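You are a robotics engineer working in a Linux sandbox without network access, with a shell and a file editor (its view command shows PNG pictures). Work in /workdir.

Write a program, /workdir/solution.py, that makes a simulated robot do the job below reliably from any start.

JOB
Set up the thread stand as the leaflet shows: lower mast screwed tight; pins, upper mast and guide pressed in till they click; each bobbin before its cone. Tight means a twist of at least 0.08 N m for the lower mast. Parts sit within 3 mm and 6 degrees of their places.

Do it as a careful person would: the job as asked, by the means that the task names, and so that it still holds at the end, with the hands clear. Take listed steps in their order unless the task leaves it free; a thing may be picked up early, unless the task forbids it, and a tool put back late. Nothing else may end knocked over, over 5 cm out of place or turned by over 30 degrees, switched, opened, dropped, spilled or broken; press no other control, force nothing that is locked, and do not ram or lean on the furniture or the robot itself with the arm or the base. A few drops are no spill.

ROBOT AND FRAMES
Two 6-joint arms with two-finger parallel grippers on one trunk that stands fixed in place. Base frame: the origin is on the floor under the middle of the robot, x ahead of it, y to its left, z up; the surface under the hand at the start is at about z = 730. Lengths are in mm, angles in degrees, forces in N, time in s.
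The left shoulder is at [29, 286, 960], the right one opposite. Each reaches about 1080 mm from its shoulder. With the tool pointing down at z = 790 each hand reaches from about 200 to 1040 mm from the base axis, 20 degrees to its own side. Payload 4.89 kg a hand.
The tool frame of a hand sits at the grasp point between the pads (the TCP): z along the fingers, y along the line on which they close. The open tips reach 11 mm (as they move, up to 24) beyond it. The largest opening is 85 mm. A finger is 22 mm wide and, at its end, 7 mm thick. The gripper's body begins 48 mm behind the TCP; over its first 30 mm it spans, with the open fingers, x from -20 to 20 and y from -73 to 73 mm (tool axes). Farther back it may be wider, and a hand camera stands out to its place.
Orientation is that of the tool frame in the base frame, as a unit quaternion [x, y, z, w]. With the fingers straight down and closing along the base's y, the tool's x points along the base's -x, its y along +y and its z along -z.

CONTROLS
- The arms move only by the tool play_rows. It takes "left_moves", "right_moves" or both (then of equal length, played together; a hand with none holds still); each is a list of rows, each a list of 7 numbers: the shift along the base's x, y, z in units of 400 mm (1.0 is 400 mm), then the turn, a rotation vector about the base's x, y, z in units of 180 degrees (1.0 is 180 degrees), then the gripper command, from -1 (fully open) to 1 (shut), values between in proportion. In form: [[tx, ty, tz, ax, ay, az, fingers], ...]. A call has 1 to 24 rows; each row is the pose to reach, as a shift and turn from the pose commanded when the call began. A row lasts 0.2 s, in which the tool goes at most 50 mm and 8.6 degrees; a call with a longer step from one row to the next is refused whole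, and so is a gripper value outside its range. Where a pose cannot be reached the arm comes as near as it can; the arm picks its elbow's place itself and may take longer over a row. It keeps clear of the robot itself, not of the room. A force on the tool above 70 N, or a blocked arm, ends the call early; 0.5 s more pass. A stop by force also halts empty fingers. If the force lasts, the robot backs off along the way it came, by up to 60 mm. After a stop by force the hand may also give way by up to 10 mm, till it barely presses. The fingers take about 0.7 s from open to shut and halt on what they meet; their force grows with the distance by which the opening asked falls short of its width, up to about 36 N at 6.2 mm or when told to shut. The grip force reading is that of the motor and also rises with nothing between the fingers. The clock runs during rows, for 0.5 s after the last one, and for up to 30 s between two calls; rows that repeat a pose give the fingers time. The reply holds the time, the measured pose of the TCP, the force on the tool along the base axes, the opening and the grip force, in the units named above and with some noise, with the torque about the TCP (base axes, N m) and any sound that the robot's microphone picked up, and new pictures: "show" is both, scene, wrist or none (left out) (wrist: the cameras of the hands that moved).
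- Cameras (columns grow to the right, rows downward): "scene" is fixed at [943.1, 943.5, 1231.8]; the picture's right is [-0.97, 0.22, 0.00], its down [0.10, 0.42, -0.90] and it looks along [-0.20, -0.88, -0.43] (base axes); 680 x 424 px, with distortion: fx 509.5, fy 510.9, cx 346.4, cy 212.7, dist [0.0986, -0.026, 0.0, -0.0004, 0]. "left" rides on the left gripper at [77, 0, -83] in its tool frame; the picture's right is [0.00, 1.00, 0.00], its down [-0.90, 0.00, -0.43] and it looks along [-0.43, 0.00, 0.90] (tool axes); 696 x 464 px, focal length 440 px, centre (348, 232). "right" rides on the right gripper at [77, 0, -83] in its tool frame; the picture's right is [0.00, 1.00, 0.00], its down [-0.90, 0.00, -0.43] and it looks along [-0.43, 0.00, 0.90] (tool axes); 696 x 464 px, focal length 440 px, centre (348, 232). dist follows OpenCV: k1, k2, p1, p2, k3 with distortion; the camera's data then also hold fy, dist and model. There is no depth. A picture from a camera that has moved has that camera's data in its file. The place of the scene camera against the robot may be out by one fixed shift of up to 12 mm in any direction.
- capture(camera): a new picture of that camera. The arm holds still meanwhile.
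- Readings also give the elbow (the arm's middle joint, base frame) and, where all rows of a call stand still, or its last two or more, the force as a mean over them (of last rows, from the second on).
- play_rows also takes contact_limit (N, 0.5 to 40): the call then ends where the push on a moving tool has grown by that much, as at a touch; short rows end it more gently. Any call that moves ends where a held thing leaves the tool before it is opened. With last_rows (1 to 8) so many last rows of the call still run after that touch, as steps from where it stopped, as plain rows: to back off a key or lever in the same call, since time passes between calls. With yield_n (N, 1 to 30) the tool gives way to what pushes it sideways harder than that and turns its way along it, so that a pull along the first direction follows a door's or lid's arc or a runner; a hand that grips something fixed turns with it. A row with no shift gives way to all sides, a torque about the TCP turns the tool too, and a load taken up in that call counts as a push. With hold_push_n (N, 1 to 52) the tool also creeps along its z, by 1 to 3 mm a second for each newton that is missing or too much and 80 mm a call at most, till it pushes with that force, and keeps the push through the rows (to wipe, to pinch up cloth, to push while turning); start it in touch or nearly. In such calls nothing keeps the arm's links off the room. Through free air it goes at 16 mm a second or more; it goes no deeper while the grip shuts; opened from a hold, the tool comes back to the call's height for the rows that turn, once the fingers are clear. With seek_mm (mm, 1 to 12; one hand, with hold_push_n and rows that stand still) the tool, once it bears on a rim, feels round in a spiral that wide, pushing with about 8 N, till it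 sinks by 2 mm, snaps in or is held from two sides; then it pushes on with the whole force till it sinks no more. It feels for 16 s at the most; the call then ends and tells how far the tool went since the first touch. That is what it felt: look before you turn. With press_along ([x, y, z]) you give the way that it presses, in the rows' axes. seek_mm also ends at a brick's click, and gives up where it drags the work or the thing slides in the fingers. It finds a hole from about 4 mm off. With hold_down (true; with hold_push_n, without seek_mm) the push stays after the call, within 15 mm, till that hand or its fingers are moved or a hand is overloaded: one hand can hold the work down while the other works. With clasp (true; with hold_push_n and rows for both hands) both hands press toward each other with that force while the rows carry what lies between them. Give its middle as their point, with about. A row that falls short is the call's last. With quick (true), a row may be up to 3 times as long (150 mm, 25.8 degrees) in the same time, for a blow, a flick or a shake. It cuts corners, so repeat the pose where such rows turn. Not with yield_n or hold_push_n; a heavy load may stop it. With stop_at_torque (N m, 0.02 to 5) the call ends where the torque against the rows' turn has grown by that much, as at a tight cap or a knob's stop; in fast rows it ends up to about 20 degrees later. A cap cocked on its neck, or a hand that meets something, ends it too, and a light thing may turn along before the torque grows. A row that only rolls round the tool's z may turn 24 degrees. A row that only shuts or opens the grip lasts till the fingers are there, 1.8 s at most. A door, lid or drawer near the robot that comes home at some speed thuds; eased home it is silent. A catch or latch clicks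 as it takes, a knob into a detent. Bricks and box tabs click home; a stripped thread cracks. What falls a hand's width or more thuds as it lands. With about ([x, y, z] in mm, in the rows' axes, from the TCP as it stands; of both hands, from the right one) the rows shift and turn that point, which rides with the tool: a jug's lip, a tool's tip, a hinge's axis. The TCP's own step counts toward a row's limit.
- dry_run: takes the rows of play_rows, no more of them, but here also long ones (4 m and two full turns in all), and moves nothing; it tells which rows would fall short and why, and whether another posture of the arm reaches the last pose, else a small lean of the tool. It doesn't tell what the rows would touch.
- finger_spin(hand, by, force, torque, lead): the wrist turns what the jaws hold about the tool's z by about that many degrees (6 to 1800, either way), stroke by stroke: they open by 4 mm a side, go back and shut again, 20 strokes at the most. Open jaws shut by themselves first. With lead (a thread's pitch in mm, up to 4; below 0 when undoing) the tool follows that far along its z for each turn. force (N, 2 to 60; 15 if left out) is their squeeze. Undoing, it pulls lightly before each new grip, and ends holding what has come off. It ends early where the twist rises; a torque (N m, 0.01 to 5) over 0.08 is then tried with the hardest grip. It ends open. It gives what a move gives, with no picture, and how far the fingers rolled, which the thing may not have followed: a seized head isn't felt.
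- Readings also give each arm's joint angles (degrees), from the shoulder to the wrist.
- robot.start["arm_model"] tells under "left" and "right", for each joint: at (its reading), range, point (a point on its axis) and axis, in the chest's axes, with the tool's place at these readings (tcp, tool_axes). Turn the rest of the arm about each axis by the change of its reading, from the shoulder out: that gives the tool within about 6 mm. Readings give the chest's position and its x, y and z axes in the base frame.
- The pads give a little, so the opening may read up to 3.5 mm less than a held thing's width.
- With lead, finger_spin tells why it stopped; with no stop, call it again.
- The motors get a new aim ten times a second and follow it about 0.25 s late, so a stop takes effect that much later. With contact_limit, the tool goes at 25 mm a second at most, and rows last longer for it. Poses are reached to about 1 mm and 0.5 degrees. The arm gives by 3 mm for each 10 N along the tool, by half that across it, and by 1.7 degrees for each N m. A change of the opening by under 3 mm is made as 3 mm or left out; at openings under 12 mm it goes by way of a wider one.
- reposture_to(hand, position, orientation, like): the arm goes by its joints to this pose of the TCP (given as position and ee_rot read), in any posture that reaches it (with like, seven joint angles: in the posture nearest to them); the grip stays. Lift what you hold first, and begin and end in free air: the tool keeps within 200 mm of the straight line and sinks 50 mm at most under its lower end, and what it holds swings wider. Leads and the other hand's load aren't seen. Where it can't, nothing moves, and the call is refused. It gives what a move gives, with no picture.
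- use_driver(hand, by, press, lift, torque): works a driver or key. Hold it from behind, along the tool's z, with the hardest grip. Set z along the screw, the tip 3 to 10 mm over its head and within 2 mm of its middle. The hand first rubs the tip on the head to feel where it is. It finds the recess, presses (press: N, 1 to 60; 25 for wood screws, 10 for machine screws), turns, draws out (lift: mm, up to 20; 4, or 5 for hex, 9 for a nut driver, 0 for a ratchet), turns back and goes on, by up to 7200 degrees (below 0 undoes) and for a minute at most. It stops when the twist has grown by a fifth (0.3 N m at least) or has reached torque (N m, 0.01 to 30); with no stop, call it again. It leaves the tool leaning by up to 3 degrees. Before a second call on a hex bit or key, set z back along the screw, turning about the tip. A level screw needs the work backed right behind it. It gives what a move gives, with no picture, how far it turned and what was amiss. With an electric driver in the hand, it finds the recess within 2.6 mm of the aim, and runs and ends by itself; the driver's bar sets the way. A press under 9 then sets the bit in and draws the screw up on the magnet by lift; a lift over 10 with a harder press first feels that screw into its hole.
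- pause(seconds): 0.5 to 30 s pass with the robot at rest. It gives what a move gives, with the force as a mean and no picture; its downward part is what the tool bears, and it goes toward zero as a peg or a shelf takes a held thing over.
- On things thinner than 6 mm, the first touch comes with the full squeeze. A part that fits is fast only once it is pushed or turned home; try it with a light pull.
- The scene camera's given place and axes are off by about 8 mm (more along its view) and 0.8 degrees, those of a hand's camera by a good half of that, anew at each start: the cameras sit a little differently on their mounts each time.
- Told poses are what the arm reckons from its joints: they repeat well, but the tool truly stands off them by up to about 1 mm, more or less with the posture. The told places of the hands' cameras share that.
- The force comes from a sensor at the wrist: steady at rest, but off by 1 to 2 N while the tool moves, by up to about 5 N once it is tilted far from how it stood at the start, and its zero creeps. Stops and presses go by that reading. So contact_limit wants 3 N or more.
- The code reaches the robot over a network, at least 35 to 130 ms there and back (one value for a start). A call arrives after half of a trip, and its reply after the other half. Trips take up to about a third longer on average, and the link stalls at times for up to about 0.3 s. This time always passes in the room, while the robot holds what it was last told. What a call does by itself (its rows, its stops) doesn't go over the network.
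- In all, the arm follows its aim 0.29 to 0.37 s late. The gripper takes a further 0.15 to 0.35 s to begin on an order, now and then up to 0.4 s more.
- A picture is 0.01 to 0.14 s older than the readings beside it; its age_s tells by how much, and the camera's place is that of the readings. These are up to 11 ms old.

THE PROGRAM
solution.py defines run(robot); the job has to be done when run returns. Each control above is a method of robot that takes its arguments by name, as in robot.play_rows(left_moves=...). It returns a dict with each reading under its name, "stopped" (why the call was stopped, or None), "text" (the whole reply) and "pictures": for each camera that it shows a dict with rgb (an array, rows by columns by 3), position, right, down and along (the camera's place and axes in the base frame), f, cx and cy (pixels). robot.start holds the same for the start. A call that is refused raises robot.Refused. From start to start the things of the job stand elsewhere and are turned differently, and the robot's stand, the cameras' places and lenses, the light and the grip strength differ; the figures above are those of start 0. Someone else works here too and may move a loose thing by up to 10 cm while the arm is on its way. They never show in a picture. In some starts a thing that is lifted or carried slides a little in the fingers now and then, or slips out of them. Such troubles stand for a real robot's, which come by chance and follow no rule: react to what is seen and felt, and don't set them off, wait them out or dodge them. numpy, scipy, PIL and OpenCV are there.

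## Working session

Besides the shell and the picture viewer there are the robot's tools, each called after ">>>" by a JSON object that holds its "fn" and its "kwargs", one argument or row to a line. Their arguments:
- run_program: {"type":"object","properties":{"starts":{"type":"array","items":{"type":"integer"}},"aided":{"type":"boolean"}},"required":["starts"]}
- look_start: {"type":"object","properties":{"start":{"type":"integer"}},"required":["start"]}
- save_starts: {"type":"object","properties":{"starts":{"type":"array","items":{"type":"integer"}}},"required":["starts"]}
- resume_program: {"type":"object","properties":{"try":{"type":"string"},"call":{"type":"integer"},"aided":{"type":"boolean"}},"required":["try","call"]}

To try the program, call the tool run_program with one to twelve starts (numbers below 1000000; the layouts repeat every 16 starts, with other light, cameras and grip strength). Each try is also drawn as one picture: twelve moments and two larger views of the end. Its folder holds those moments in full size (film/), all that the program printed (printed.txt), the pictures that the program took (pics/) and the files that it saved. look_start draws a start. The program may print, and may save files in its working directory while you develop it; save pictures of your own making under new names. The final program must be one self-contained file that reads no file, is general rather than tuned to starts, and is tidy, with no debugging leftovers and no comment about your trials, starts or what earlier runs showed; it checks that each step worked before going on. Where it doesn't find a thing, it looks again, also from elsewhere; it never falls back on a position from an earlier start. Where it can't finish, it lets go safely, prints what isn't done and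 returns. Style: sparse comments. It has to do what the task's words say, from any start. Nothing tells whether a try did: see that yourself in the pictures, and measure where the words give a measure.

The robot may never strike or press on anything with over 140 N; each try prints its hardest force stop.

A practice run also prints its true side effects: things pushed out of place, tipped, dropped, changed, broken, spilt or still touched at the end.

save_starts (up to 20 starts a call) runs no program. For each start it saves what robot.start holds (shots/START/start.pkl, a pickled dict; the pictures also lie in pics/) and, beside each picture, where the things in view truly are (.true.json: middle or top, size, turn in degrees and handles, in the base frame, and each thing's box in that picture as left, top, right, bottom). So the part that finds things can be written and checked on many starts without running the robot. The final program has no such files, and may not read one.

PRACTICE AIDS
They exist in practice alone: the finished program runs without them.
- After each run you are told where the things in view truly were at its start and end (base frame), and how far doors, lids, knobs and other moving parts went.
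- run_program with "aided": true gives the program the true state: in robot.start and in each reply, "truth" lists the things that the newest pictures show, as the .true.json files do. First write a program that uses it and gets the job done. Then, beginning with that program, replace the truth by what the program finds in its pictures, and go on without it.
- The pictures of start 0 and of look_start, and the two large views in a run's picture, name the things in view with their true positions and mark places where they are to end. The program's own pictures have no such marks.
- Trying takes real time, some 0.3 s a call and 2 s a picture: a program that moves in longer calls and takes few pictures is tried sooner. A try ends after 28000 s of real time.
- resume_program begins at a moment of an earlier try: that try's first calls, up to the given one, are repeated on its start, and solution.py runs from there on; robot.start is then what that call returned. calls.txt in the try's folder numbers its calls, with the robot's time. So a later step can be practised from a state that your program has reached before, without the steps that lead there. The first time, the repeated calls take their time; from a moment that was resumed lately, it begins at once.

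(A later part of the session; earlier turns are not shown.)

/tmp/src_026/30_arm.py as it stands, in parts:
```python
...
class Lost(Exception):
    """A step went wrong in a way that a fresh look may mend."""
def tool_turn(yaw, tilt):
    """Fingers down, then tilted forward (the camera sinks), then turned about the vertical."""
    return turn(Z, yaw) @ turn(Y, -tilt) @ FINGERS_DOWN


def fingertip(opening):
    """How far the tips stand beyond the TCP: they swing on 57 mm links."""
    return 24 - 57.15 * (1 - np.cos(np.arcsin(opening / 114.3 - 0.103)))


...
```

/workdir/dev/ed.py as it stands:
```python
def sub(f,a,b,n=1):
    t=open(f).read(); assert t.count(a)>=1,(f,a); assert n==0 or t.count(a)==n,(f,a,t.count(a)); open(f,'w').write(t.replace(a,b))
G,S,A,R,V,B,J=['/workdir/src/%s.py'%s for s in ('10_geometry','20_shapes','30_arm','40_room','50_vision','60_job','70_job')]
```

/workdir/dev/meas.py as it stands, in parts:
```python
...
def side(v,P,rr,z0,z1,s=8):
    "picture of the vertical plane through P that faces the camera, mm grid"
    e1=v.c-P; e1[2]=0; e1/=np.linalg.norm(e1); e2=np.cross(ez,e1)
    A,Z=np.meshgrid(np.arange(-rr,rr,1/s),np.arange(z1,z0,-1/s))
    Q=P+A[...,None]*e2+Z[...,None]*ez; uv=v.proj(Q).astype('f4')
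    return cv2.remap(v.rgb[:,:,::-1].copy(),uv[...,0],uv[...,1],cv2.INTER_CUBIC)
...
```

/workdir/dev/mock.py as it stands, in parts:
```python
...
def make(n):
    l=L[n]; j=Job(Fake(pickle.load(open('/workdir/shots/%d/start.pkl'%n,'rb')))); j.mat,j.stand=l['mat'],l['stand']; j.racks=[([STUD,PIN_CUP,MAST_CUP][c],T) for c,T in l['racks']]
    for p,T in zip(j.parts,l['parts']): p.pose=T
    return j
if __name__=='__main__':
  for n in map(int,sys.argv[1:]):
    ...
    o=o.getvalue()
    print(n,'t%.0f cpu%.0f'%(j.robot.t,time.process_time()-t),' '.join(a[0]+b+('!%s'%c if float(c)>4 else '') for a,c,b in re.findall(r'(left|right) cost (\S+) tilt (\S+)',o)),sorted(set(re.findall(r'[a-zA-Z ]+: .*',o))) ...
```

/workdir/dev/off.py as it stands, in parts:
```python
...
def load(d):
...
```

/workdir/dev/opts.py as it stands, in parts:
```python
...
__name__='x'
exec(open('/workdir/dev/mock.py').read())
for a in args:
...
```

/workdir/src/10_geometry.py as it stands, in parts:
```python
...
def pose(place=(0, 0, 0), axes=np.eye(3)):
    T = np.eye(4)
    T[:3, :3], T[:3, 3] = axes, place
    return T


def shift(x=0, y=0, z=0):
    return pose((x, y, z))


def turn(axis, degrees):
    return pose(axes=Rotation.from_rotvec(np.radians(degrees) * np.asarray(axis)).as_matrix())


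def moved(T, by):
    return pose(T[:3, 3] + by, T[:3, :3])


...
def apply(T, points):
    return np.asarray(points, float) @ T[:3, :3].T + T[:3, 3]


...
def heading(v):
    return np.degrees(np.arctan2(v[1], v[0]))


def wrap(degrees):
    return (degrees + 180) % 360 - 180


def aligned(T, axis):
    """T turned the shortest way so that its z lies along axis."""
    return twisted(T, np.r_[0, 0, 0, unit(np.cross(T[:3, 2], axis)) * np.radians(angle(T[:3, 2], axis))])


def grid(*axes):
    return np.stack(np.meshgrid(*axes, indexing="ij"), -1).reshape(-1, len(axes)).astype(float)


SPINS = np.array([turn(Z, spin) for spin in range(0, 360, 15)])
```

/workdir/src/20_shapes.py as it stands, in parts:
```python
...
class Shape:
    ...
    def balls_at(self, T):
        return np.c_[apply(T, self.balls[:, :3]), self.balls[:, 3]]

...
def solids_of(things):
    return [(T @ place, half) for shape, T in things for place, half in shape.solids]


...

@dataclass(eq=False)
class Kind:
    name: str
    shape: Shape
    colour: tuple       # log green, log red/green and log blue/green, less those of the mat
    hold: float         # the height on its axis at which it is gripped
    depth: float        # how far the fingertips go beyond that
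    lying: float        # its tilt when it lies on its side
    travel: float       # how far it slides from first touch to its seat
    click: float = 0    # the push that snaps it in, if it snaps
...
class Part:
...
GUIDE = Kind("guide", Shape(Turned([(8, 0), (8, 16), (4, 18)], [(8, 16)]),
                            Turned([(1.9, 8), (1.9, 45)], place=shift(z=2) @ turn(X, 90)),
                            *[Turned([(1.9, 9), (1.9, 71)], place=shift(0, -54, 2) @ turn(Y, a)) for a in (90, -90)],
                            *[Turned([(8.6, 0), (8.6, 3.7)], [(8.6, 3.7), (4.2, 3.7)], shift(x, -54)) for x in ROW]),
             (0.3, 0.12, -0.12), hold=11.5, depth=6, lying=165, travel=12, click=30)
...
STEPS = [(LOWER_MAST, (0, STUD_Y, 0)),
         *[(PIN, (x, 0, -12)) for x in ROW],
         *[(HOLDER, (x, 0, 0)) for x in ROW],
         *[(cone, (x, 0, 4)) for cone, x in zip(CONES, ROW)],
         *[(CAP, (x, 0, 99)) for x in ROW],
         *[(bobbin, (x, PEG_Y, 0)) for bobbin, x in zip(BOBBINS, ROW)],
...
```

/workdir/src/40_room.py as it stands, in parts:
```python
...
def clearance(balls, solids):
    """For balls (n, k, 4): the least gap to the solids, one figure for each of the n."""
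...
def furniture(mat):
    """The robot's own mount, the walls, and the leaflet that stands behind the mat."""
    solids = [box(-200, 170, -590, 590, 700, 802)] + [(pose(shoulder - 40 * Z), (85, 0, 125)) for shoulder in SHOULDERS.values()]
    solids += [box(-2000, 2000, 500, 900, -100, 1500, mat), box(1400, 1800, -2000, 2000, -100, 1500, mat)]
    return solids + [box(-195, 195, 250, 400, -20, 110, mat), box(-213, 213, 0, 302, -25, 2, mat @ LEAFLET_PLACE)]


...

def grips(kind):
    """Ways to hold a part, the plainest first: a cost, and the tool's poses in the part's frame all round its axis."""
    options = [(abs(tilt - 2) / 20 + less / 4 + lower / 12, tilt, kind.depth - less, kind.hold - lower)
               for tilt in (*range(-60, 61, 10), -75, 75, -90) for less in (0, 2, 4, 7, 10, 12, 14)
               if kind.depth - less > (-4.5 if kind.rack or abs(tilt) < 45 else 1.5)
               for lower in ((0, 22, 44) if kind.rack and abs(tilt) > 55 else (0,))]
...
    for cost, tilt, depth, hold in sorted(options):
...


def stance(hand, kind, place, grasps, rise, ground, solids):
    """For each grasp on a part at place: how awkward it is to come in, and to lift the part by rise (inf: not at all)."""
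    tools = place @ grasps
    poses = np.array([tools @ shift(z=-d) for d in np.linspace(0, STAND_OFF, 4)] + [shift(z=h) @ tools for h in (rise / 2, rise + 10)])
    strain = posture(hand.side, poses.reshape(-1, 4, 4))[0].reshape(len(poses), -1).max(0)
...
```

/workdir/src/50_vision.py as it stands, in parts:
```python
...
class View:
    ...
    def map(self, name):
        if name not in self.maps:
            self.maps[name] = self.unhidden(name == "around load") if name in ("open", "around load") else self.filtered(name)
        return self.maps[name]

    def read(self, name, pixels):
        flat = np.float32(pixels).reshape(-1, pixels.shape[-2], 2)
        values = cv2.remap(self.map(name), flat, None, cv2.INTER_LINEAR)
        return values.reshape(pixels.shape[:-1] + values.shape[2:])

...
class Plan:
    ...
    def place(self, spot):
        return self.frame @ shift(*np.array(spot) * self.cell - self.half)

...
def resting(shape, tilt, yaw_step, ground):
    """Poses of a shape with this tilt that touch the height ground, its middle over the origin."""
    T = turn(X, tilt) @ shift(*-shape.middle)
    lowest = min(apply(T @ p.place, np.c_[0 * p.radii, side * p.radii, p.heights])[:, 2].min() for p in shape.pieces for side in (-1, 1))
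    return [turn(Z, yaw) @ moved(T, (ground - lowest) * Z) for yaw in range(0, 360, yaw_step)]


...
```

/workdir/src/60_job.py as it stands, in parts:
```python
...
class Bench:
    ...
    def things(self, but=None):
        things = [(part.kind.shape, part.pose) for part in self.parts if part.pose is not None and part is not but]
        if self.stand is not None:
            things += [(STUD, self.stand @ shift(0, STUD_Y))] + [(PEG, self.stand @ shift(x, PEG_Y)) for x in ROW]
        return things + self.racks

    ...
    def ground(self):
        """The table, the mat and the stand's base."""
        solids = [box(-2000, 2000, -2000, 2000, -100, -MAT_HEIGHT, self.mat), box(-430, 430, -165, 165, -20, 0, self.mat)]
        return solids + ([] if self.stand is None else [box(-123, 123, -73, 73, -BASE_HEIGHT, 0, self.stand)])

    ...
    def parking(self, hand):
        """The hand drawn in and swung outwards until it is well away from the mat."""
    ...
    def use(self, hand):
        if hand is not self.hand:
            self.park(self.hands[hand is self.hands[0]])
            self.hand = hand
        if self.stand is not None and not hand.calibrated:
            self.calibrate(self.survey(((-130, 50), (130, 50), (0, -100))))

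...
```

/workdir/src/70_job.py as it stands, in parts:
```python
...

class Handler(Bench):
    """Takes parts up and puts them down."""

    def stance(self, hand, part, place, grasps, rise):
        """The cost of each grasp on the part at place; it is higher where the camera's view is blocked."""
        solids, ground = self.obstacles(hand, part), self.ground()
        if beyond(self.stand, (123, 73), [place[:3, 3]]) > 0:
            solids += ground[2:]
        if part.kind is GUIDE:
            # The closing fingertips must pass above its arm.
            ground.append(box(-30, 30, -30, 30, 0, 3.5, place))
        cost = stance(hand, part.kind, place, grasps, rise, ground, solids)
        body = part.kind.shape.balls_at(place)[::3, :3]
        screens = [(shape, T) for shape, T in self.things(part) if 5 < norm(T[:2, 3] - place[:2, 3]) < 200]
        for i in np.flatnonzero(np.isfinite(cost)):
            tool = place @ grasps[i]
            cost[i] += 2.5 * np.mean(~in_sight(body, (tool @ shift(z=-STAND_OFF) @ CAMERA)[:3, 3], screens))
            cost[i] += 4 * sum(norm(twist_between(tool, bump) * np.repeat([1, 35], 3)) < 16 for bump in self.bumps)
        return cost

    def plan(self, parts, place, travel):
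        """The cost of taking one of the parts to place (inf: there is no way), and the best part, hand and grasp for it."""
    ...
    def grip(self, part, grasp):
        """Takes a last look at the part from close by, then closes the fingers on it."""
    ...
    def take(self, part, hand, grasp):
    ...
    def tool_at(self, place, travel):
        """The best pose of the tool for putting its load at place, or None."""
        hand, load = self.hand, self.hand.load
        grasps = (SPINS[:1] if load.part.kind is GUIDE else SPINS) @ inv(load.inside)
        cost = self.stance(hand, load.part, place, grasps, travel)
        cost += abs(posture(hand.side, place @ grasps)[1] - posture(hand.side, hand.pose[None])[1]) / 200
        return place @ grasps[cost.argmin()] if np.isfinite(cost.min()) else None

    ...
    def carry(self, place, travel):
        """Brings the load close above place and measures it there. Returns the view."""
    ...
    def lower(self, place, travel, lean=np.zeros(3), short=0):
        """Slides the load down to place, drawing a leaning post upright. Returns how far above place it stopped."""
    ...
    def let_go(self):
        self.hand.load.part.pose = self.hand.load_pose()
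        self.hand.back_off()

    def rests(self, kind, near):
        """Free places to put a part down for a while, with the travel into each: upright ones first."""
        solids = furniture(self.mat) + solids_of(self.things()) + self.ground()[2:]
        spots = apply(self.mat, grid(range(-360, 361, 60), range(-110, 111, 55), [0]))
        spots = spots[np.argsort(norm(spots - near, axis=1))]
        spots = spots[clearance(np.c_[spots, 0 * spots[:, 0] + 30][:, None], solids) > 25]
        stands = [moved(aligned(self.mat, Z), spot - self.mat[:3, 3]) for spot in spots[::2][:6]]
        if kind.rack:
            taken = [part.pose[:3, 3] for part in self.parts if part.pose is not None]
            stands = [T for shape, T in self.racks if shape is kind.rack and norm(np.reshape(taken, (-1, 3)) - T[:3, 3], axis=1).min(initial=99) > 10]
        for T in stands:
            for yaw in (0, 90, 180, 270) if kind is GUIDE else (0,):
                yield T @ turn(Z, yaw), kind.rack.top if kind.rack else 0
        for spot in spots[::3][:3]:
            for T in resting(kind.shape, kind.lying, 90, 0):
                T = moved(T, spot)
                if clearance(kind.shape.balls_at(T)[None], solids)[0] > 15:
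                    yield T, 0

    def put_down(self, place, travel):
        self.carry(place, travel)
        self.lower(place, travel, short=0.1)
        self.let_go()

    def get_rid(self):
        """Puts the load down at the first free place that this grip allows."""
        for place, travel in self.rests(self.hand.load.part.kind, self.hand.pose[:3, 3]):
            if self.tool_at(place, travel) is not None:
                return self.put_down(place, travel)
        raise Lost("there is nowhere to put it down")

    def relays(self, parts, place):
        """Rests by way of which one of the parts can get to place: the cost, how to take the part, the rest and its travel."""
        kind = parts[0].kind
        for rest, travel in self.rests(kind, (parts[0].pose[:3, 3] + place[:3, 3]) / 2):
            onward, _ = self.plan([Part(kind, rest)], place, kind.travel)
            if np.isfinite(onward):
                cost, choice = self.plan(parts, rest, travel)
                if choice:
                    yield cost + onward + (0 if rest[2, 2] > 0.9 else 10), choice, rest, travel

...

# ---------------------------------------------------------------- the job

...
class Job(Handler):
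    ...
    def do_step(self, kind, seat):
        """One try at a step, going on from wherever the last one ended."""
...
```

```bash
cd /workdir; cat > /tmp/e4.py <<'EOF'
exec(open('/workdir/dev/ed.py').read())
sub(R,'''    options = [(abs(tilt - 2) / 20 + less / 4 + lower / 12, tilt''','''    options = [(abs(tilt - 2) / 20 + less / 4 + abs(lower) / 12, tilt''')
sub(R,'''for lower in ((0, 22, 44) if kind.rack and abs(tilt) > 55 else (0,))]''','''for lower in ((0,) if abs(tilt) < 55 else (0, 22, 44) if kind.rack else (0, -3.5))]''')
a=open(J).read(); i=a.index('    def rests('); k=a.index('# ---------------------------------------------------------------- the job')
a=a[:i]+'''    def rests(self, kind, near):
        """Free places to put a part down for a while: upright ones first, lying ones last."""
        solids = furniture(self.mat) + solids_of(self.things()) + self.ground()[2:]
        spots = apply(self.mat, grid(range(-360, 361, 60), range(-110, 111, 55), [0]))
        spots = spots[np.argsort(norm(spots - near, axis=1))]
        spots = spots[clearance(np.c_[spots, 0 * spots[:, 0] + 30][:, None], solids) > 25]
        stands = [moved(aligned(self.mat, Z), spot - self.mat[:3, 3]) for spot in spots[::2][:6]]
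        if kind.rack:
            taken = [part.pose[:3, 3] for part in self.parts if part.pose is not None]
            stands = [T for shape, T in self.racks if shape is kind.rack and norm(np.reshape(taken, (-1, 3)) - T[:3, 3], axis=1).min(initial=99) > 10]
        for T in stands:
            for spin in SPINS[::6 if kind is GUIDE else 24]:
                yield Rest(T @ spin, T @ spin, kind.rack.top if kind.rack else 0)
        rim = kind.shape.pieces[0].radii[0]
        for T in stands if kind.shape.size < 35 else []:
            for spin in SPINS[::6]:
                yield Rest(T, T @ spin @ shift(y=-rim) @ turn(X, 40) @ shift(y=rim), cost=5)
        for spot in spots[::3][:3]:
            for T in resting(kind.shape, kind.lying, 90, 0):
                T = moved(T, spot)
                if clearance(kind.shape.balls_at(T)[None], solids)[0] > 15:
                    yield Rest(T, T, cost=10)

    def put_down(self, rest):
        part = self.hand.load.part
        self.carry(rest.release, rest.travel)
        self.lower(rest.release, rest.travel, short=0.1)
        self.let_go()
        part.pose = rest.pose @ inv(rest.release) @ part.pose

    def get_rid(self):
        """Puts the load down at the first free place that this grip allows."""
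        for rest in self.rests(self.hand.load.part.kind, self.hand.pose[:3, 3]):
            if self.tool_at(rest.release, rest.travel) is not None:
                return self.put_down(rest)
        raise Lost("there is nowhere to put it down")

    def relays(self, parts, place):
        """Rests by way of which one of the parts can get to place, each with its cost and how to take the part there."""
        kind = parts[0].kind
        for rest in self.rests(kind, (parts[0].pose[:3, 3] + place[:3, 3]) / 2):
            cost, choice = self.plan(parts, rest.release, rest.travel)
            if choice and np.isfinite(onward := self.plan([Part(kind, rest.pose)], place, kind.travel)[0]):
                yield cost + rest.cost + onward, choice, rest

    def fetch(self, parts, place):
        """Takes up one of the parts so that it can go to place, if need be by way of a rest and a new grip."""
        _, choice = self.plan(parts, place, parts[0].kind.travel)
        if not choice and (relays := list(islice(self.relays(parts, place), 3))):
            _, choice, rest = min(relays, key=lambda relay: relay[0])
            self.take(*choice)
            self.put_down(rest)
            _, choice = self.plan(parts, place, parts[0].kind.travel)
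        if not choice:
            raise Lost("there is no way to take it")
        self.take(*choice)


'''+a[k:]
open(J,'w').write(a)
sub(J,'''class Handler(Bench):''','''@dataclass
class Rest:
    pose: np.ndarray
    release: np.ndarray     # where the part is let go; a squat one that leans there tips upright
    travel: float = 0
    cost: float = 0


class Handler(Bench):''')
EOF
python3 /tmp/e4.py; cat > dev/mock2.py <<'EOF'
"""mock2.py layout step... : lays that step's part on its side at several places and mocks the step"""
exec(open('/workdir/dev/mock.py').read().replace("__name__=='__main__'","0"))
n=int(sys.argv[1]); rng=np.random.default_rng(n)
for step in map(int,sys.argv[2:]):
  for rep in range(4):
    j=make(n)
    for p,(k,s) in list(zip(j.parts,STEPS))[:step]: p.pose,p.seated=j.stand@shift(*s),True
    kind,seat=STEPS[step]; p=j.parts[step]
    for q in j.parts[step+1:]:
        if q.kind is kind: q.pose=None
    p.pose=None
    while p.pose is None:
        T=moved(resting(kind.shape,kind.lying,15,0)[rng.integers(24)],apply(j.mat,[rng.uniform(-330,330),rng.uniform(-140,120),0]))
        if clearance(kind.shape.balls_at(T)[None],solids_of(j.things())+j.ground()[2:])[0]>5: p.pose=T
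    j.missing=lambda:[]
    o=io.StringIO(); t=time.process_time(); at=apply(inv(j.mat),T[:3,3]).round()
    with contextlib.redirect_stdout(o):
        try: j.use(j.hands[0]); j.do_step(kind,shift(*seat))
        except Lost as e: print('FAILED:',e)
    o=o.getvalue()
    print(n,kind.name,at,'cpu%.0f'%(time.process_time()-t),' '.join(a[0]+b for a,c,b in re.findall(r'(left|right) cost (\S+) tilt (\S+)',o)),sorted(set(re.findall(r'[a-zA-Z ]+: .*',o))),flush=True)
EOF
(timeout 550 python3 dev/mock2.py 0 6 12 15 & timeout 550 python3 dev/mock2.py 1 6 12 15; wait)
```

```text
0 cone holder [-167. -125.   24.] cpu3 l60 []
1 cone holder [ 312. -106.   24.] cpu23 l-90 l30 []
0 cone holder [ 13. 103.  24.] cpu20 l-75 l30 []
0 cone holder [-317.   72.   24.] cpu13  ['FAILED: there is no way to take it']
1 cone holder [209. -20.  24.] cpu24 l-90 l30 []
0 cone holder [-321.   57.   24.] cpu21 l-90 l30 []
0 cap [230.   3.  14.] cpu3 l75 []
0 cap [-238.   34.   14.] cpu13  ['FAILED: there is no way to take it']
1 cone holder [  46. -141.   24.] cpu26  ['FAILED: there is no way to take it']
1 cone holder [-255.  -43.   24.] cpu19 l-90 l30 []
1 cap [-187.  -77.   14.] cpu2 l75 []
0 cap [144.   6.  14.] cpu27  ['FAILED: there is no way to take it']
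0 cap [ 1. 91. 14.] cpu9 l-90 l0 []
0 teal bobbin [291. -50.  10.] cpu2 l40 []
1 cap [-155.  -14.   14.] cpu24  ['FAILED: there is no way to take it']
1 cap [-245.   17.   14.] cpu2 l75 []
1 cap [193.  19.  14.] cpu2 l-90 []
0 teal bobbin [-175.   19.   10.] cpu15 l-90 l10 []
1 teal bobbin [-304.    3.   10.] cpu13 l40 l0 []
0 teal bobbin [-280.   76.   10.] cpu14 l75 l10 []
1 teal bobbin [ -32. -121.   10.] cpu12  ['FAILED: there is no way to take it']
0 teal bobbin [-166.   88.   10.] cpu8  ['FAILED: there is no way to take it']
1 teal bobbin [238.  11.  10.] cpu13 l30 l0 []
1 teal bobbin [-154.   82.   10.] cpu14 l30 l0 []
```

```bash
cd /workdir; python3 - <<'EOF'
exec(open('/workdir/dev/ed.py').read())
sub(R,"if kind.depth - less > (-4.5 if kind.rack or abs(tilt) < 45 else 1.5)","if kind.depth - less > (-4.5 if kind.rack else 1)")
sub(R,"for tilt in (*range(-60, 61, 10), -75, 75, -90)","for tilt in (*range(-60, 61, 10), -75, 75, -90, 90)")
EOF
cat > /tmp/m3.py <<'EOF'
exec(open('/workdir/dev/mock.py').read().replace("__name__=='__main__'","0"))
n=int(sys.argv[1]); rng=np.random.default_rng(n)
for step in map(int,sys.argv[2:]):
  for rep in range(14):
    j=make(n); j.hand=j.hands[0]
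    for p,(k,s) in list(zip(j.parts,STEPS))[:step]: p.pose,p.seated=j.stand@shift(*s),True
    kind,seat=STEPS[step]; p=j.parts[step]; p.pose=None
    for h in j.hands: h.pose=j.parking(h)
    while p.pose is None:
        T=moved(resting(kind.shape,kind.lying,15,0)[rng.integers(24)],apply(j.mat,[rng.uniform(-330,330),rng.uniform(-140,120),0]))
        if (gap:=clearance(kind.shape.balls_at(T)[None],solids_of(j.things())+j.ground()[2:])[0])>5: p.pose=T
    o={}
    for h in j.hands:
        for c,g in grips(kind):
            t=j.stance(h,p,p.pose,g,25).min()
            if np.isfinite(t): o.setdefault(h.side[0]+'%d'%round(np.degrees(np.arcsin(-g[0][2,0]))),t)
    print(n,kind.name,apply(inv(j.mat),T[:3,3]).round(),'gap %.0f'%gap,'top heading %.0f'%wrap(heading(T[:3,2])-heading(j.mat[:3,0])),list(o),flush=True)
EOF
(timeout 550 python3 /tmp/m3.py 0 6 12 15 >/tmp/o0 & timeout 550 python3 /tmp/m3.py 1 6 12 15 > /tmp/o1; wait); cat /tmp/o0 /tmp/o1
```

```text
0 cone holder [-167. -125.   24.] gap 7 top heading -15 ['l60', 'l75', 'l-75', 'l90', 'l-90']
0 cone holder [ 13. 103.  24.] gap 21 top heading 0 ['l75', 'l-75', 'l90', 'l-90', 'r75', 'r-75', 'r90', 'r-90']
0 cone holder [-317.   72.   24.] gap 5 top heading 135 []
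0 cone holder [-321.   57.   24.] gap 18 top heading -30 ['l90', 'l-90']
0 cone holder [225.   5.  24.] gap 20 top heading -15 ['l50', 'l60', 'l75', 'l-75', 'l90', 'l-90', 'r-75', 'r-90', 'r90']
0 cone holder [ 6. 91. 24.] gap 21 top heading -180 ['l90', 'l-90']
0 cone holder [300. -55.  24.] gap 19 top heading 150 ['l50', 'l60', 'l-60', 'l75', 'l-75', 'l90', 'l-90', 'r50', 'r60', 'r75', 'r90', 'r-90']
0 cone holder [-290.   76.   24.] gap 5 top heading 0 []
0 cone holder [-302.  -42.   24.] gap 15 top heading -45 []
0 cone holder [-178. -142.   24.] gap 31 top heading 90 ['l90', 'l-90']
0 cone holder [-191. -103.   24.] gap 33 top heading -120 ['l90', 'l-90']
0 cone holder [178. -21.  24.] gap 39 top heading -45 ['l50', 'l60', 'l-60', 'l75', 'l-75', 'l90', 'l-90', 'r50', 'r60', 'r-60', 'r75', 'r-75', 'r90', 'r-90']
0 cone holder [-262.   63.   24.] gap 11 top heading -60 []
0 cone holder [ 295. -144.   24.] gap 60 top heading 30 ['l50', 'l60', 'l75', 'l-75', 'l90', 'l-90', 'r50', 'r60', 'r75', 'r-75', 'r90', 'r-90']
0 cap [230. 112.  14.] gap 17 top heading 15 ['l90', 'l-90', 'r90', 'r-90']
0 cap [248.  71.  14.] gap 24 top heading 15 []
0 cap [-172.   60.   14.] gap 26 top heading 120 []
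0 cap [288. -66.  14.] gap 44 top heading -150 ['l75', 'l-75', 'l90', 'l-90', 'r75', 'r-75', 'r90', 'r-90']
0 cap [-28. 105.  14.] gap 11 top heading -165 ['l75', 'l-75', 'l90', 'l-90']
0 cap [-296.   57.   14.] gap 29 top heading -135 []
0 cap [-309.   37.   14.] gap 36 top heading 105 []
0 cap [-317.   67.   14.] gap 25 top heading -105 ['l75', 'l-75', 'l90', 'l-90']
0 cap [ 283. -133.   14.] gap 60 top heading 90 ['l75', 'l90', 'r75', 'r-75', 'r90', 'r-90']
0 cap [ 232. -116.   14.] gap 60 top heading -135 ['l75', 'l-75', 'l90', 'l-90', 'r75', 'r-75', 'r90', 'r-90']
0 cap [-46. 121.  14.] gap 7 top heading -90 []
0 cap [263. -88.  14.] gap 60 top heading 135 ['l75', 'l-75', 'l90', 'l-90', 'r75', 'r-75', 'r90', 'r-90']
0 cap [-243.  -74.   14.] gap 60 top heading 120 []
0 cap [27. 76. 14.] gap 11 top heading -30 []
0 teal bobbin [215.  24.  10.] gap 60 top heading -165 ['l75', 'l90', 'l-90', 'r75', 'r90', 'r-90']
0 teal bobbin [309. -44.  10.] gap 23 top heading -180 ['l50', 'l60', 'l-60', 'l75', 'l-75', 'l90', 'l-90', 'r50', 'r60', 'r-60', 'r75', 'r-75', 'r90', 'r-90']
0 teal bobbin [59. 76. 10.] gap 24 top heading 60 ['l75', 'l-75', 'l90', 'l-90', 'r60', 'r75', 'r-75', 'r90', 'r-90']
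0 teal bobbin [-231.  -29.   10.] gap 60 top heading -120 ['l50', 'l60', 'l-60', 'l-50', 'l75', 'l-75', 'l90', 'l-90']
0 teal bobbin [-304.   69.   10.] gap 13 top heading 60 ['l90', 'l-90']
0 teal bobbin [-61.  76.  10.] gap 18 top heading 0 ['l90', 'l-90']
0 teal bobbin [ -91. -125.   10.] gap 14 top heading 75 ['l90', 'l-90', 'r90', 'r-90']
0 teal bobbin [ 288. -108.   10.] gap 60 top heading 15 ['l50', 'l60', 'l-60', 'l-50', 'l75', 'l-75', 'l90', 'l-90', 'r50', 'r60', 'r-60', 'r-50', 'r75', 'r-75', 'r90', 'r-90']
0 teal bobbin [ 239. -119.   10.] gap 60 top heading -75 ['l-60', 'l-50', 'l-75', 'l-90', 'r50', 'r60', 'r-60', 'r-50', 'r75', 'r-75', 'r90', 'r-90']
0 teal bobbin [320.  62.  10.] gap 20 top heading -180 ['l50', 'l60', 'l-60', 'l-50', 'l75', 'l-75', 'r50', 'r60', 'r-60', 'r-50', 'r75', 'r-75']
0 teal bobbin [-156.   80.   10.] gap 33 top heading 45 ['l90', 'l-90']
0 teal bobbin [257. -10.  10.] gap 21 top heading 150 ['l50', 'l60', 'l-60', 'l-50', 'l75', 'l-75', 'l90', 'l-90', 'r50', 'r60', 'r75', 'r90', 'r-90']
0 teal bobbin [327. -52.  10.] gap 29 top heading -90 ['l-60', 'l-50', 'l-75', 'l-90', 'l90', 'r50', 'r60', 'r-60', 'r-50', 'r75', 'r-75', 'r90', 'r-90']
0 teal bobbin [-204.   87.   10.] gap 8 top heading 165 []
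1 cone holder [ 312. -106.   24.] gap 5 top heading 165 ['l90', 'l-90', 'r90', 'r-90']
1 cone holder [209. -20.  24.] gap 14 top heading -60 ['l90', 'l-90', 'r90', 'r-90']
1 cone holder [  46. -141.   24.] gap 12 top heading 150 []
1 cone holder [-255.  -43.   24.] gap 60 top heading 30 ['l90', 'l-90']
1 cone holder [-182.  -80.   24.] gap 17 top heading 150 ['l50', 'l60', 'l75', 'l90']
1 cone holder [-240.   14.   24.] gap 12 top heading 150 ['l50', 'l60', 'l75', 'l90']
1 cone holder [198.  19.  24.] gap 60 top heading -180 []
1 cone holder [-304.   13.   24.] gap 60 top heading -90 ['l50', 'l60', 'l-60', 'l75', 'l-75', 'l90', 'l-90']
1 cone holder [246.   6.  24.] gap 36 top heading 150 ['l-75', 'l90', 'l-90']
1 cone holder [249.  80.  24.] gap 16 top heading 165 ['l-90']
1 cone holder [234. -21.  24.] gap 12 top heading 15 ['l50', 'l60', 'l-60', 'l90', 'l-90', 'r50', 'r60', 'r-60', 'r90', 'r-90']
1 cone holder [-312.   36.   24.] gap 60 top heading -150 ['l50', 'l60', 'l-60', 'l75', 'l-75', 'l90', 'l-90']
1 cone holder [200.  90.  24.] gap 19 top heading 0 ['l90', 'l-90', 'r90', 'r-90']
1 cone holder [-228.  -37.   24.] gap 60 top heading 0 ['l90', 'l-90']
1 cap [-321.  -63.   14.] gap 60 top heading -120 ['l75', 'l-75', 'l90', 'l-90']
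1 cap [-250.   27.   14.] gap 60 top heading -165 ['l75', 'l-75', 'l90', 'l-90']
1 cap [-35.  86.  14.] gap 9 top heading -180 ['l90', 'l-90']
1 cap [94. 78. 14.] gap 12 top heading -135 []
1 cap [333. -85.  14.] gap 45 top heading 120 ['l75', 'l-75', 'l90', 'l-90', 'r75', 'r-75', 'r90', 'r-90']
1 cap [-289.  -80.   14.] gap 60 top heading 45 ['l75', 'l-75', 'l90', 'l-90']
1 cap [174.  31.  14.] gap 60 top heading 90 ['l75', 'l90']
1 cap [222.  39.  14.] gap 60 top heading 75 ['l75', 'l-75', 'l90', 'l-90', 'r90', 'r-90']
1 cap [-248.  -85.   14.] gap 60 top heading -165 ['l75', 'l-75', 'l90', 'l-90']
1 cap [184.  56.  14.] gap 60 top heading 105 ['l90']
1 cap [-252.  -11.   14.] gap 60 top heading 15 ['l75', 'l-75', 'l90', 'l-90']
1 cap [-216.  -35.   14.] gap 60 top heading -15 ['l90']
1 cap [-174.   88.   14.] gap 12 top heading -105 ['l75', 'l-75', 'l90', 'l-90']
1 cap [322.  28.  14.] gap 60 top heading -150 ['l75', 'l-75', 'l90', 'l-90', 'r75', 'r-75', 'r90', 'r-90']
1 teal bobbin [-63. 105.  10.] gap 60 top heading -180 ['l50', 'l60', 'l-60', 'l-50', 'l75', 'l-75', 'l90', 'l-90']
1 teal bobbin [-318.   -6.   10.] gap 60 top heading -105 ['l50', 'l60', 'l-60', 'l-50', 'l75', 'l-75', 'l90', 'l-90']
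1 teal bobbin [317. -66.  10.] gap 54 top heading -180 ['l50', 'l60', 'l-60', 'l-50', 'l75', 'l-75', 'l90', 'l-90', 'r60', 'r-60', 'r75', 'r-75', 'r90', 'r-90']
1 teal bobbin [ 269. -130.   10.] gap 9 top heading -105 ['l90', 'l-90', 'r75', 'r-75', 'r90', 'r-90']
1 teal bobbin [329. -66.  10.] gap 58 top heading -90 ['l75', 'l-75', 'l-90', 'l90', 'r50', 'r60', 'r-60', 'r-50', 'r75', 'r-75', 'r90', 'r-90']
1 teal bobbin [232.  12.  10.] gap 60 top heading 105 ['l50', 'l60', 'l75', 'l90', 'l-90', 'r90', 'r-90']
1 teal bobbin [ 171. -128.   10.] gap 47 top heading -75 ['l-90', 'r75', 'r-75', 'r90', 'r-90']
1 teal bobbin [-241.  -85.   10.] gap 60 top heading 150 ['l50', 'l60', 'l75', 'l90', 'l-90']
1 teal bobbin [-78.  62.  10.] gap 10 top heading 45 []
1 teal bobbin [75. 85. 10.] gap 27 top heading -165 ['l75', 'l-75', 'l90', 'l-90']
1 teal bobbin [311.   0.  10.] gap 60 top heading -180 ['l50', 'l60', 'l-60', 'l-50', 'l75', 'l-75', 'l90', 'l-90', 'r75', 'r-75', 'r90', 'r-90']
1 teal bobbin [175.  -4.  10.] gap 60 top heading 15 ['l50', 'l60', 'l-60', 'l-50', 'l75', 'l-75', 'l-90', 'l90', 'r50', 'r60', 'r-60', 'r-50', 'r75', 'r-75', 'r-90', 'r90']
1 teal bobbin [-310.  -87.   10.] gap 60 top heading -60 ['l50', 'l60', 'l-60', 'l-50', 'l75', 'l-75', 'l90', 'l-90']
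1 teal bobbin [303. -97.  10.] gap 19 top heading -150 ['l90', 'l-90', 'r60', 'r-60', 'r75', 'r-75', 'r90', 'r-90']
```

```bash
cd /workdir; cat > /tmp/m4.py <<'EOF'
exec(open('/workdir/dev/mock.py').read().replace("__name__=='__main__'","0"))
rng=np.random.default_rng(int(sys.argv[1])); t0=time.time()
while time.time()-t0<520:
    n=rng.integers(16); step=rng.choice([4,5,6,7,8,9,10,11,12,13,14,15,17])
    j=make(n); j.hand=j.hands[0]
    for p,(k,s) in list(zip(j.parts,STEPS))[:step]: p.pose,p.seated=j.stand@shift(*s),True
    kind,seat=STEPS[step]; p=j.parts[step]; P=p.pose; p.pose=None
    if P[2,2]<.99: continue
    for h in j.hands: h.pose=j.parking(h)
    for _ in range(50):
        T=moved(P,apply(turn(Z,rng.uniform(0,360)),[rng.uniform(40,100),0,0])); T[2,3]=j.mat[2,3]; x,y,_=apply(inv(j.mat),T[:3,3])
        if abs(x)<410 and abs(y)<145 and (gap:=clearance(kind.shape.balls_at(T)[None],solids_of(j.things())+j.ground()[2:])[0])>4: p.pose=T; break
    else: continue
    c,ch=j.plan([p],j.stand@shift(*seat),kind.travel); how='direct'
    if not ch: how='relay' if next(j.relays([p],j.stand@shift(*seat)),None) else 'NONE'
    print(how,n,kind.name,round(x),round(y),'gap %.0f'%gap,'cost %.1f'%c,flush=True)
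EOF
(python3 /tmp/m4.py 0 >/tmp/o0 & python3 /tmp/m4.py 1 > /tmp/o1; wait); cat /tmp/o0 /tmp/o1 | cut -d' ' -f1 | sort | uniq -c; grep -hv direct /tmp/o0 /tmp/o1
```

```text
Still running in the background as job /tmp/bash_jobs.1000/adfae0f9fb58 (pid 17581).
```

```bash
cat /tmp/bash_jobs.1000/adfae0f9fb58/stdout
```

```text
      3 NONE
    339 direct
NONE 1 cone holder -216 -89 gap 27 cost inf
NONE 8 red bobbin 123 72 gap 6 cost inf
NONE 1 cone holder -245 14 gap 14 cost inf
```

```bash
cd /workdir; cat > /tmp/m5.py <<'EOF'
exec(open('/workdir/dev/mock.py').read().replace("__name__=='__main__'","0"))
for n,step,x,y in ((1,4,-216,-89),(1,4,-245,14),(8,13,123,72)):
    j=make(n); j.hand=j.hands[0]
    for p,(k,s) in list(zip(j.parts,STEPS))[:step]: p.pose,p.seated=j.stand@shift(*s),True
    kind,seat=STEPS[step]; p=j.parts[step]; p.pose=aligned(j.mat@shift(x,y),Z)
    for h in j.hands: h.pose=j.parking(h)
    print([(q.kind.name,apply(inv(j.mat),q.pose[:3,3])[:2].round()) for q in j.parts if norm(q.pose[:2,3]-p.pose[:2,3])<130])
    o={}
    for h in j.hands:
        for c,g in grips(kind):
            t=j.stance(h,p,p.pose,g,25).min()
            if np.isfinite(t): o.setdefault(h.side[0]+'%d'%round(np.degrees(np.arcsin(-g[0][2,0]))),round(t,1))
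    print(o)
    for r in list(j.rests(kind,(p.pose[:3,3]+j.stand[:3,3])/2))[:6]:
        print(apply(inv(j.mat),r.pose[:3,3]).round(),j.plan([p],r.release,0)[0],j.plan([Part(kind,r.pose)],j.stand@shift(*seat),kind.travel)[0])
EOF
python3 /tmp/m5.py
```

```text
[('cone holder', array([-216.,  -89.])), ('cone holder', array([-183.,  -51.])), ('cap', array([-155., -107.]))]
{'l0': np.float64(0.0), 'l10': np.float64(0.0), 'l-10': np.float64(0.0), 'l20': np.float64(0.0), 'l-20': np.float64(0.0), 'l30': np.float64(0.0), 'l-30': np.float64(0.0), 'l40': np.float64(0.0), 'l-40': np.float64(0.0), 'l50': np.float64(0.0), 'l-50': np.float64(0.0), 'l-60': np.float64(0.0), 'l60': np.float64(0.0), 'l-75': np.float64(0.3)}
[-300.  -55.    0.] 0.1 1.6878739570289427
[-300.    0.    0.] 0.1 1.6878739570289427
[-360. -110.    0.] 0.1 1.6878739570289427
[240.  55.   0.] 0.1 1.6878739570289427
[360. -55.   0.] 0.1 1.6878739570289427
[-300.  -55.    0.] 0.1 1.6878739570289427
[('cone holder', array([-245.,   14.])), ('cone holder', array([-183.,  -51.])), ('cone holder', array([-357.,   77.])), ('teal cone', array([-192.,   51.]))]
{'l0': np.float64(0.0), 'l10': np.float64(0.0), 'l-10': np.float64(0.0), 'l20': np.float64(0.0), 'l-20': np.float64(0.0), 'l30': np.float64(0.0), 'l-30': np.float64(0.0), 'l40': np.float64(0.0), 'l-40': np.float64(0.0), 'l50': np.float64(0.0), 'l-50': np.float64(0.0), 'l-60': np.float64(0.0), 'l-75': np.float64(0.0)}
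[-240. -110.    0.] 0.1 1.6878739570289427
[-300. -110.    0.] 0.1 1.6878739570289427
[-360. -110.    0.] 0.1 1.6878739570289427
[240.  55.   0.] 0.1 1.6878739570289427
[360.   0.   0.] 0.1 1.6878739570289427
[-240. -110.    0.] 0.10228784618192736 1.6878739570289427
[('lower mast', array([ 1., 27.])), ('pin', array([ 81., -26.])), ('cone holder', array([ 81., -26.])), ('teal cone', array([ 81., -26.])), ('cap', array([ 81., -26.])), ('red bobbin', array([123.,  72.])), ('cream bobbin', array([100.,  82.]))]
{}
[180.   0.   0.] inf 1.981581321058378
[ 180. -110.    0.] inf 1.981581321058378
[-180.    0.    0.] inf 1.981581321058378
[-180. -110.    0.] inf 1.981581321058378
[-240.    0.    0.] inf 1.981581321058378
[-240.  -55.    0.] inf 1.981581321058378
```

```bash
cd /workdir; cat > /tmp/m5.py <<'EOF'
exec(open('/workdir/dev/mock.py').read().replace("__name__=='__main__'","0"))
for n,step,x,y in ((1,4,-216,-89),(1,5,-216,-89),(1,6,-216,-89),(1,4,-245,14),(1,5,-245,14),(1,6,-245,14)):
    j=make(n); j.hand=j.hands[0]
    for p,(k,s) in list(zip(j.parts,STEPS))[:step]: p.pose,p.seated=j.stand@shift(*s),True
    kind,seat=STEPS[step]; p=j.parts[step]; print(p.pose[2],apply(inv(j.mat),p.pose[:3,3])); p.pose=pose(apply(j.mat,[x,y,0]),p.pose[:3,:3])
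    for h in j.hands: h.pose=j.parking(h)
    print(step,j.plan([p],j.stand@shift(*seat),kind.travel)[0],j.plan([p],aligned(j.mat@shift(-300,-55),Z),0)[0],j.plan([Part(kind,aligned(j.mat@shift(-300,-55),Z))],j.stand@shift(*seat),kind.travel)[0])
EOF
python3 /tmp/m5.py
```

```text
[ -0.     0.     1.   738.45] [-392.18    2.31    0.12]
4 1.6878739570289427 0.1 1.6878739570289427
[ -0.    -0.     1.   738.55] [-183.22  -51.47    0.21]
5 inf 0.1 inf
[  0.     0.     1.   738.46] [-357.35   76.54    0.12]
6 1.6878739570289456 0.1 1.6878739570289456
[ -0.     0.     1.   738.45] [-392.18    2.31    0.12]
4 1.6878739570289427 0.1 1.6878739570289427
[ -0.    -0.     1.   738.55] [-183.22  -51.47    0.21]
5 inf 0.1 inf
[  0.     0.     1.   738.46] [-357.35   76.54    0.12]
6 1.6878739570289456 0.1 1.6878739570289456
```

```bash
cd /workdir; python3 - <<'EOF'
exec(open('/workdir/dev/ed.py').read())
a=open(R).read(); i=a.index('def grips('); k=a.index('def stance(')
a=a[:i]+'''def grips(kind):
    """Ways to hold a part, the plainest first: a cost, and the tool's poses in the part's frame all round its axis."""
    options = []
    for tilt in (*range(-60, 61, 10), -75, 75, -90, 90):
        steep = abs(tilt) > 45
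        shallowest = 1 if steep and not kind.rack else max(-4.5, kind.hold + 5.2 - kind.shape.top)
        lowerings = (0,) if abs(tilt) < 55 else (0, 22, 44) if kind.rack else (0, -3.5)
        options += [(abs(tilt - 2) / 20 + less / 4 + abs(lower) / 12, tilt, kind.depth - less, kind.hold - lower)
                    for less in (0, 2, 4, 7, 10, 12, 14) for lower in lowerings if kind.depth - less > shallowest]
    spins = SPINS[SPINS[:, 1, 0] > 0.2] if kind is GUIDE else SPINS    # the guide's arm stays in the camera's view
    for cost, tilt, depth, hold in sorted(options):
        yield cost, spins @ shift(z=hold) @ tool_turn(0, tilt) @ shift(z=depth - fingertip(kind.width))


'''+a[k:]
open(R,'w').write(a)
EOF
cat > /tmp/m6.py <<'EOF'
exec(open('/workdir/dev/mock.py').read().replace("__name__=='__main__'","0"))
for n in map(int,sys.argv[1:]):
  j=make(n); print('layout',n,j.stand[:2,3].round(),round(heading(j.stand[:3,0])))
  for step in range(18):
    j=make(n); j.hand=j.hands[0]
    for p,(k,s) in list(zip(j.parts,STEPS))[:step]: p.pose,p.seated=j.stand@shift(*s),True
    kind,seat=STEPS[step]; p=j.parts[step]
    for h in j.hands: h.pose=j.parking(h)
    o=[]
    for h in j.hands:
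        for c,g in grips(kind):
            if c>5: break
            t=j.stance(h,p,j.stand@shift(*seat),g,kind.travel)
            if np.isfinite(t.min()): o.append((round(c+t.min(),1),h.side[0]+'%d'%round(np.degrees(np.arcsin(-g[0][2,0]))),'tip%.0f'%(g[0]@[0,0,fingertip(kind.width),1])[2],int(np.isfinite(t).sum())))
    o.sort()
    if len(o)<8 or o[0][0]>2.5: print('  ',step,kind.name,len(o),' '.join('%s/%s/%s/%d'%x for x in o[:6]),flush=True)
EOF
(python3 /tmp/m6.py 0 1 2 3 4 5 6 7 >/tmp/o0 & python3 /tmp/m6.py 8 9 10 11 12 13 14 15 > /tmp/o1; wait); cat /tmp/o0 /tmp/o1
```

```text
Still running in the background as job /tmp/bash_jobs.1000/7bdd1ce5a912 (pid 17797).
```

```bash
cat /tmp/o0 /tmp/o1; top -bn1 | head -12
```

```text
layout 0 [725. 124.] -135
   13 red bobbin 4 2.0/l10/tip5/5 2.2/l-10/tip5/1 2.3/l0/tip2/4 2.5/l0/tip4/4
layout 1 [424. 554.] -90
   5 cone holder 9 6.3/l20/tip34/9 6.4/l20/tip32/9 6.5/l-20/tip34/8 6.6/l-20/tip32/8 7.0/l20/tip29/9 7.2/l-20/tip29/8
   13 red bobbin 4 2.1/l10/tip5/5 2.3/l-10/tip5/2 2.3/l0/tip2/5 2.5/l0/tip4/5
   14 cream bobbin 4 2.5/l10/tip5/5 2.6/l0/tip2/5 2.7/l-10/tip5/2 2.7/l0/tip4/5
   15 teal bobbin 4 2.7/l0/tip2/4 2.9/l0/tip4/4 4.0/l10/tip5/1 4.2/l-10/tip5/1
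layout 2 [425. 550.] -90
   5 cone holder 13 6.3/l20/tip34/9 6.4/l20/tip32/9 6.5/l-20/tip34/8 6.6/l-20/tip32/8 6.6/l50/tip27/1 6.8/l-50/tip27/1
   13 red bobbin 4 2.1/l10/tip5/5 2.3/l-10/tip5/2 2.3/l0/tip2/5 2.5/l0/tip4/5
   14 cream bobbin 4 2.5/l10/tip5/5 2.6/l0/tip2/5 2.6/l0/tip4/5 2.7/l-10/tip5/2
   15 teal bobbin 6 2.8/l0/tip2/4 2.9/l0/tip4/4 3.3/l10/tip5/1 3.5/l-10/tip5/1 3.6/r10/tip5/1 3.8/r-10/tip5/1
layout 3 [748.  94.] -134
   13 red bobbin 6 2.0/l10/tip5/5 2.2/l-10/tip5/1 2.3/l0/tip2/4 2.5/l0/tip4/4 3.4/r10/tip5/1 3.6/r-10/tip5/1
layout 4 [375. 600.] -90
   5 cone holder 33 5.1/l-75/tip28/1 5.1/l-75/tip31/1 5.3/l30/tip23/1 5.4/l-75/tip28/1 5.4/l-75/tip32/1 5.5/l-30/tip23/1
   13 red bobbin 4 2.1/l10/tip5/5 2.3/l-10/tip5/2 2.3/l0/tip2/5 2.5/l0/tip4/5
   14 cream bobbin 4 2.7/l10/tip5/3 2.8/l0/tip2/5 2.9/l-10/tip5/1 2.9/l0/tip4/5
   15 teal bobbin 2 3.8/l0/tip4/5 3.9/l0/tip2/5
layout 5 [759.  89.] -135
   13 red bobbin 4 2.0/l10/tip5/5 2.2/l-10/tip5/1 2.3/l0/tip2/4 2.5/l0/tip4/4
layout 6 [425. 550.] -90
   5 cone holder 25 6.0/l60/tip32/1 6.1/l60/tip30/1 6.2/l-60/tip32/1 6.2/l60/tip30/1 6.3/l-60/tip30/1 6.3/l20/tip34/9
   13 red bobbin 4 2.1/l10/tip5/5 2.3/l-10/tip5/2 2.3/l0/tip2/5 2.5/l0/tip4/5
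   14 cream bobbin 4 2.5/l10/tip5/5 2.6/l0/tip2/5 2.6/l0/tip4/5 2.7/l-10/tip5/2
   15 teal bobbin 6 2.8/l0/tip2/4 2.8/l0/tip4/4 3.3/l10/tip5/1 3.5/l-10/tip5/1 3.6/r10/tip5/1 3.8/r-10/tip5/1
layout 7 [425. 550.] -90
   5 cone holder 26 6.0/l60/tip32/1 6.1/l60/tip30/1 6.1/l60/tip30/1 6.2/l-60/tip32/1 6.3/l-60/tip30/1 6.3/l-60/tip30/1
   13 red bobbin 4 2.1/l10/tip5/5 2.3/l-10/tip5/2 2.3/l0/tip2/5 2.5/l0/tip4/5
   14 cream bobbin 4 2.5/l10/tip5/5 2.6/l0/tip2/5 2.7/l-10/tip5/2 2.7/l0/tip4/5
   15 teal bobbin 6 2.8/l0/tip2/4 2.9/l0/tip4/4 3.6/r10/tip5/1 3.8/r-10/tip5/1 4.5/l10/tip5/1 4.7/l-10/tip5/1
layout 8 [726.  52.] -135
layout 9 [744.  86.] -135
   13 red bobbin 6 2.0/l10/tip5/5 2.2/l-10/tip5/1 2.3/l0/tip2/4 2.5/l0/tip4/4 3.1/r10/tip5/1 3.3/r-10/tip5/1
layout 10 [725. 124.] -135
   13 red bobbin 4 2.0/l10/tip5/5 2.2/l-10/tip5/1 2.3/l0/tip2/4 2.5/l0/tip4/4
layout 11 [424. 550.] -90
   5 cone holder 26 6.0/l60/tip32/1 6.1/l60/tip30/1 6.2/l-60/tip32/1 6.2/l60/tip30/1 6.3/l-60/tip30/1 6.3/l20/tip34/9
   13 red bobbin 4 2.1/l10/tip5/5 2.3/l-10/tip5/2 2.3/l0/tip2/5 2.5/l0/tip4/5
   14 cream bobbin 4 2.5/l10/tip5/5 2.6/l0/tip2/5 2.7/l-10/tip5/2 2.7/l0/tip4/5
   15 teal bobbin 6 2.8/l0/tip2/4 2.9/l0/tip4/4 3.5/r10/tip5/1 3.6/l10/tip5/1 3.7/r-10/tip5/1 3.8/l-10/tip5/1
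layout 12 [461. 518.] -90
   5 cone holder 34 3.1/l30/tip23/1 3.3/l-30/tip23/1 3.5/l30/tip25/1 3.7/l-30/tip25/1 3.9/l30/tip27/1 4.1/l-30/tip27/1
   13 red bobbin 4 2.1/l10/tip5/5 2.3/l-10/tip5/2 2.3/l0/tip2/5 2.5/l0/tip4/5
   14 cream bobbin 4 2.3/l10/tip5/5 2.5/l-10/tip5/1 2.5/l0/tip2/4 2.5/l0/tip4/4
   15 teal bobbin 6 2.5/l0/tip2/3 2.6/l0/tip4/3 2.6/l10/tip5/5 2.8/l-10/tip5/1 2.8/r10/tip5/2 3.0/r-10/tip5/1
layout 13 [725.  53.] -135
layout 14 [425. 550.] -90
   5 cone holder 13 6.3/l20/tip34/9 6.4/l20/tip32/9 6.5/l-20/tip34/8 6.6/l-20/tip32/8 6.6/l50/tip27/1 6.8/l-50/tip27/1
   13 red bobbin 4 2.1/l10/tip5/5 2.3/l-10/tip5/2 2.3/l0/tip2/5 2.5/l0/tip4/5
   14 cream bobbin 4 2.5/l10/tip5/5 2.6/l0/tip2/5 2.7/l-10/tip5/2 2.7/l0/tip4/5
   15 teal bobbin 6 2.8/l0/tip2/4 2.9/l0/tip4/4 3.6/r10/tip5/1 3.8/r-10/tip5/1 4.5/l10/tip5/1 4.7/l-10/tip5/1
layout 15 [425. 550.] -90
   5 cone holder 26 6.0/l60/tip32/1 6.1/l60/tip30/1 6.1/l60/tip30/1 6.2/l-60/tip32/1 6.3/l-60/tip30/1 6.3/l-60/tip30/1
top - 06:20:50 up  9:10,  0 users,  load average: 2.00, 2.00, 1.78
Tasks: 85 total, 3 running, 82 sleep, 0 d-sleep, 0 stopped, 0 zombie
%Cpu(s):100.0 us,  0.0 sy,  0.0 ni,  0.0 id,  0.0 wa,  0.0 hi,  0.0 si,  0.0 st 
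MiB Mem :   3984.7 total,   3434.2 free,    438.4 used,    342.3 buff/cache     
MiB Swap:      0.0 total,      0.0 free,      0.0 used.   3546.3 avail Mem 

  PID USER      PR  NI    VIRT    RES    SHR S  %CPU  %MEM     TIME+ COMMAND
17802 agent     20   0  478276  87832  42832 R  99.1   2.2  19:46.56 python3.13
17803 agent     20   0  477468  86924  42740 R  99.1   2.1  19:49.41 python3.13
   15 root      20   0       0      0      0 I   5.0   0.0   0:04.46 rcu_preem+
    1 root      10 -10   66592  14240   9996 S   0.0   0.3   2:22.36 process_a+
    2 root      20   0       0      0      0 S   0.0   0.0   0:00.01 kthreadd
```

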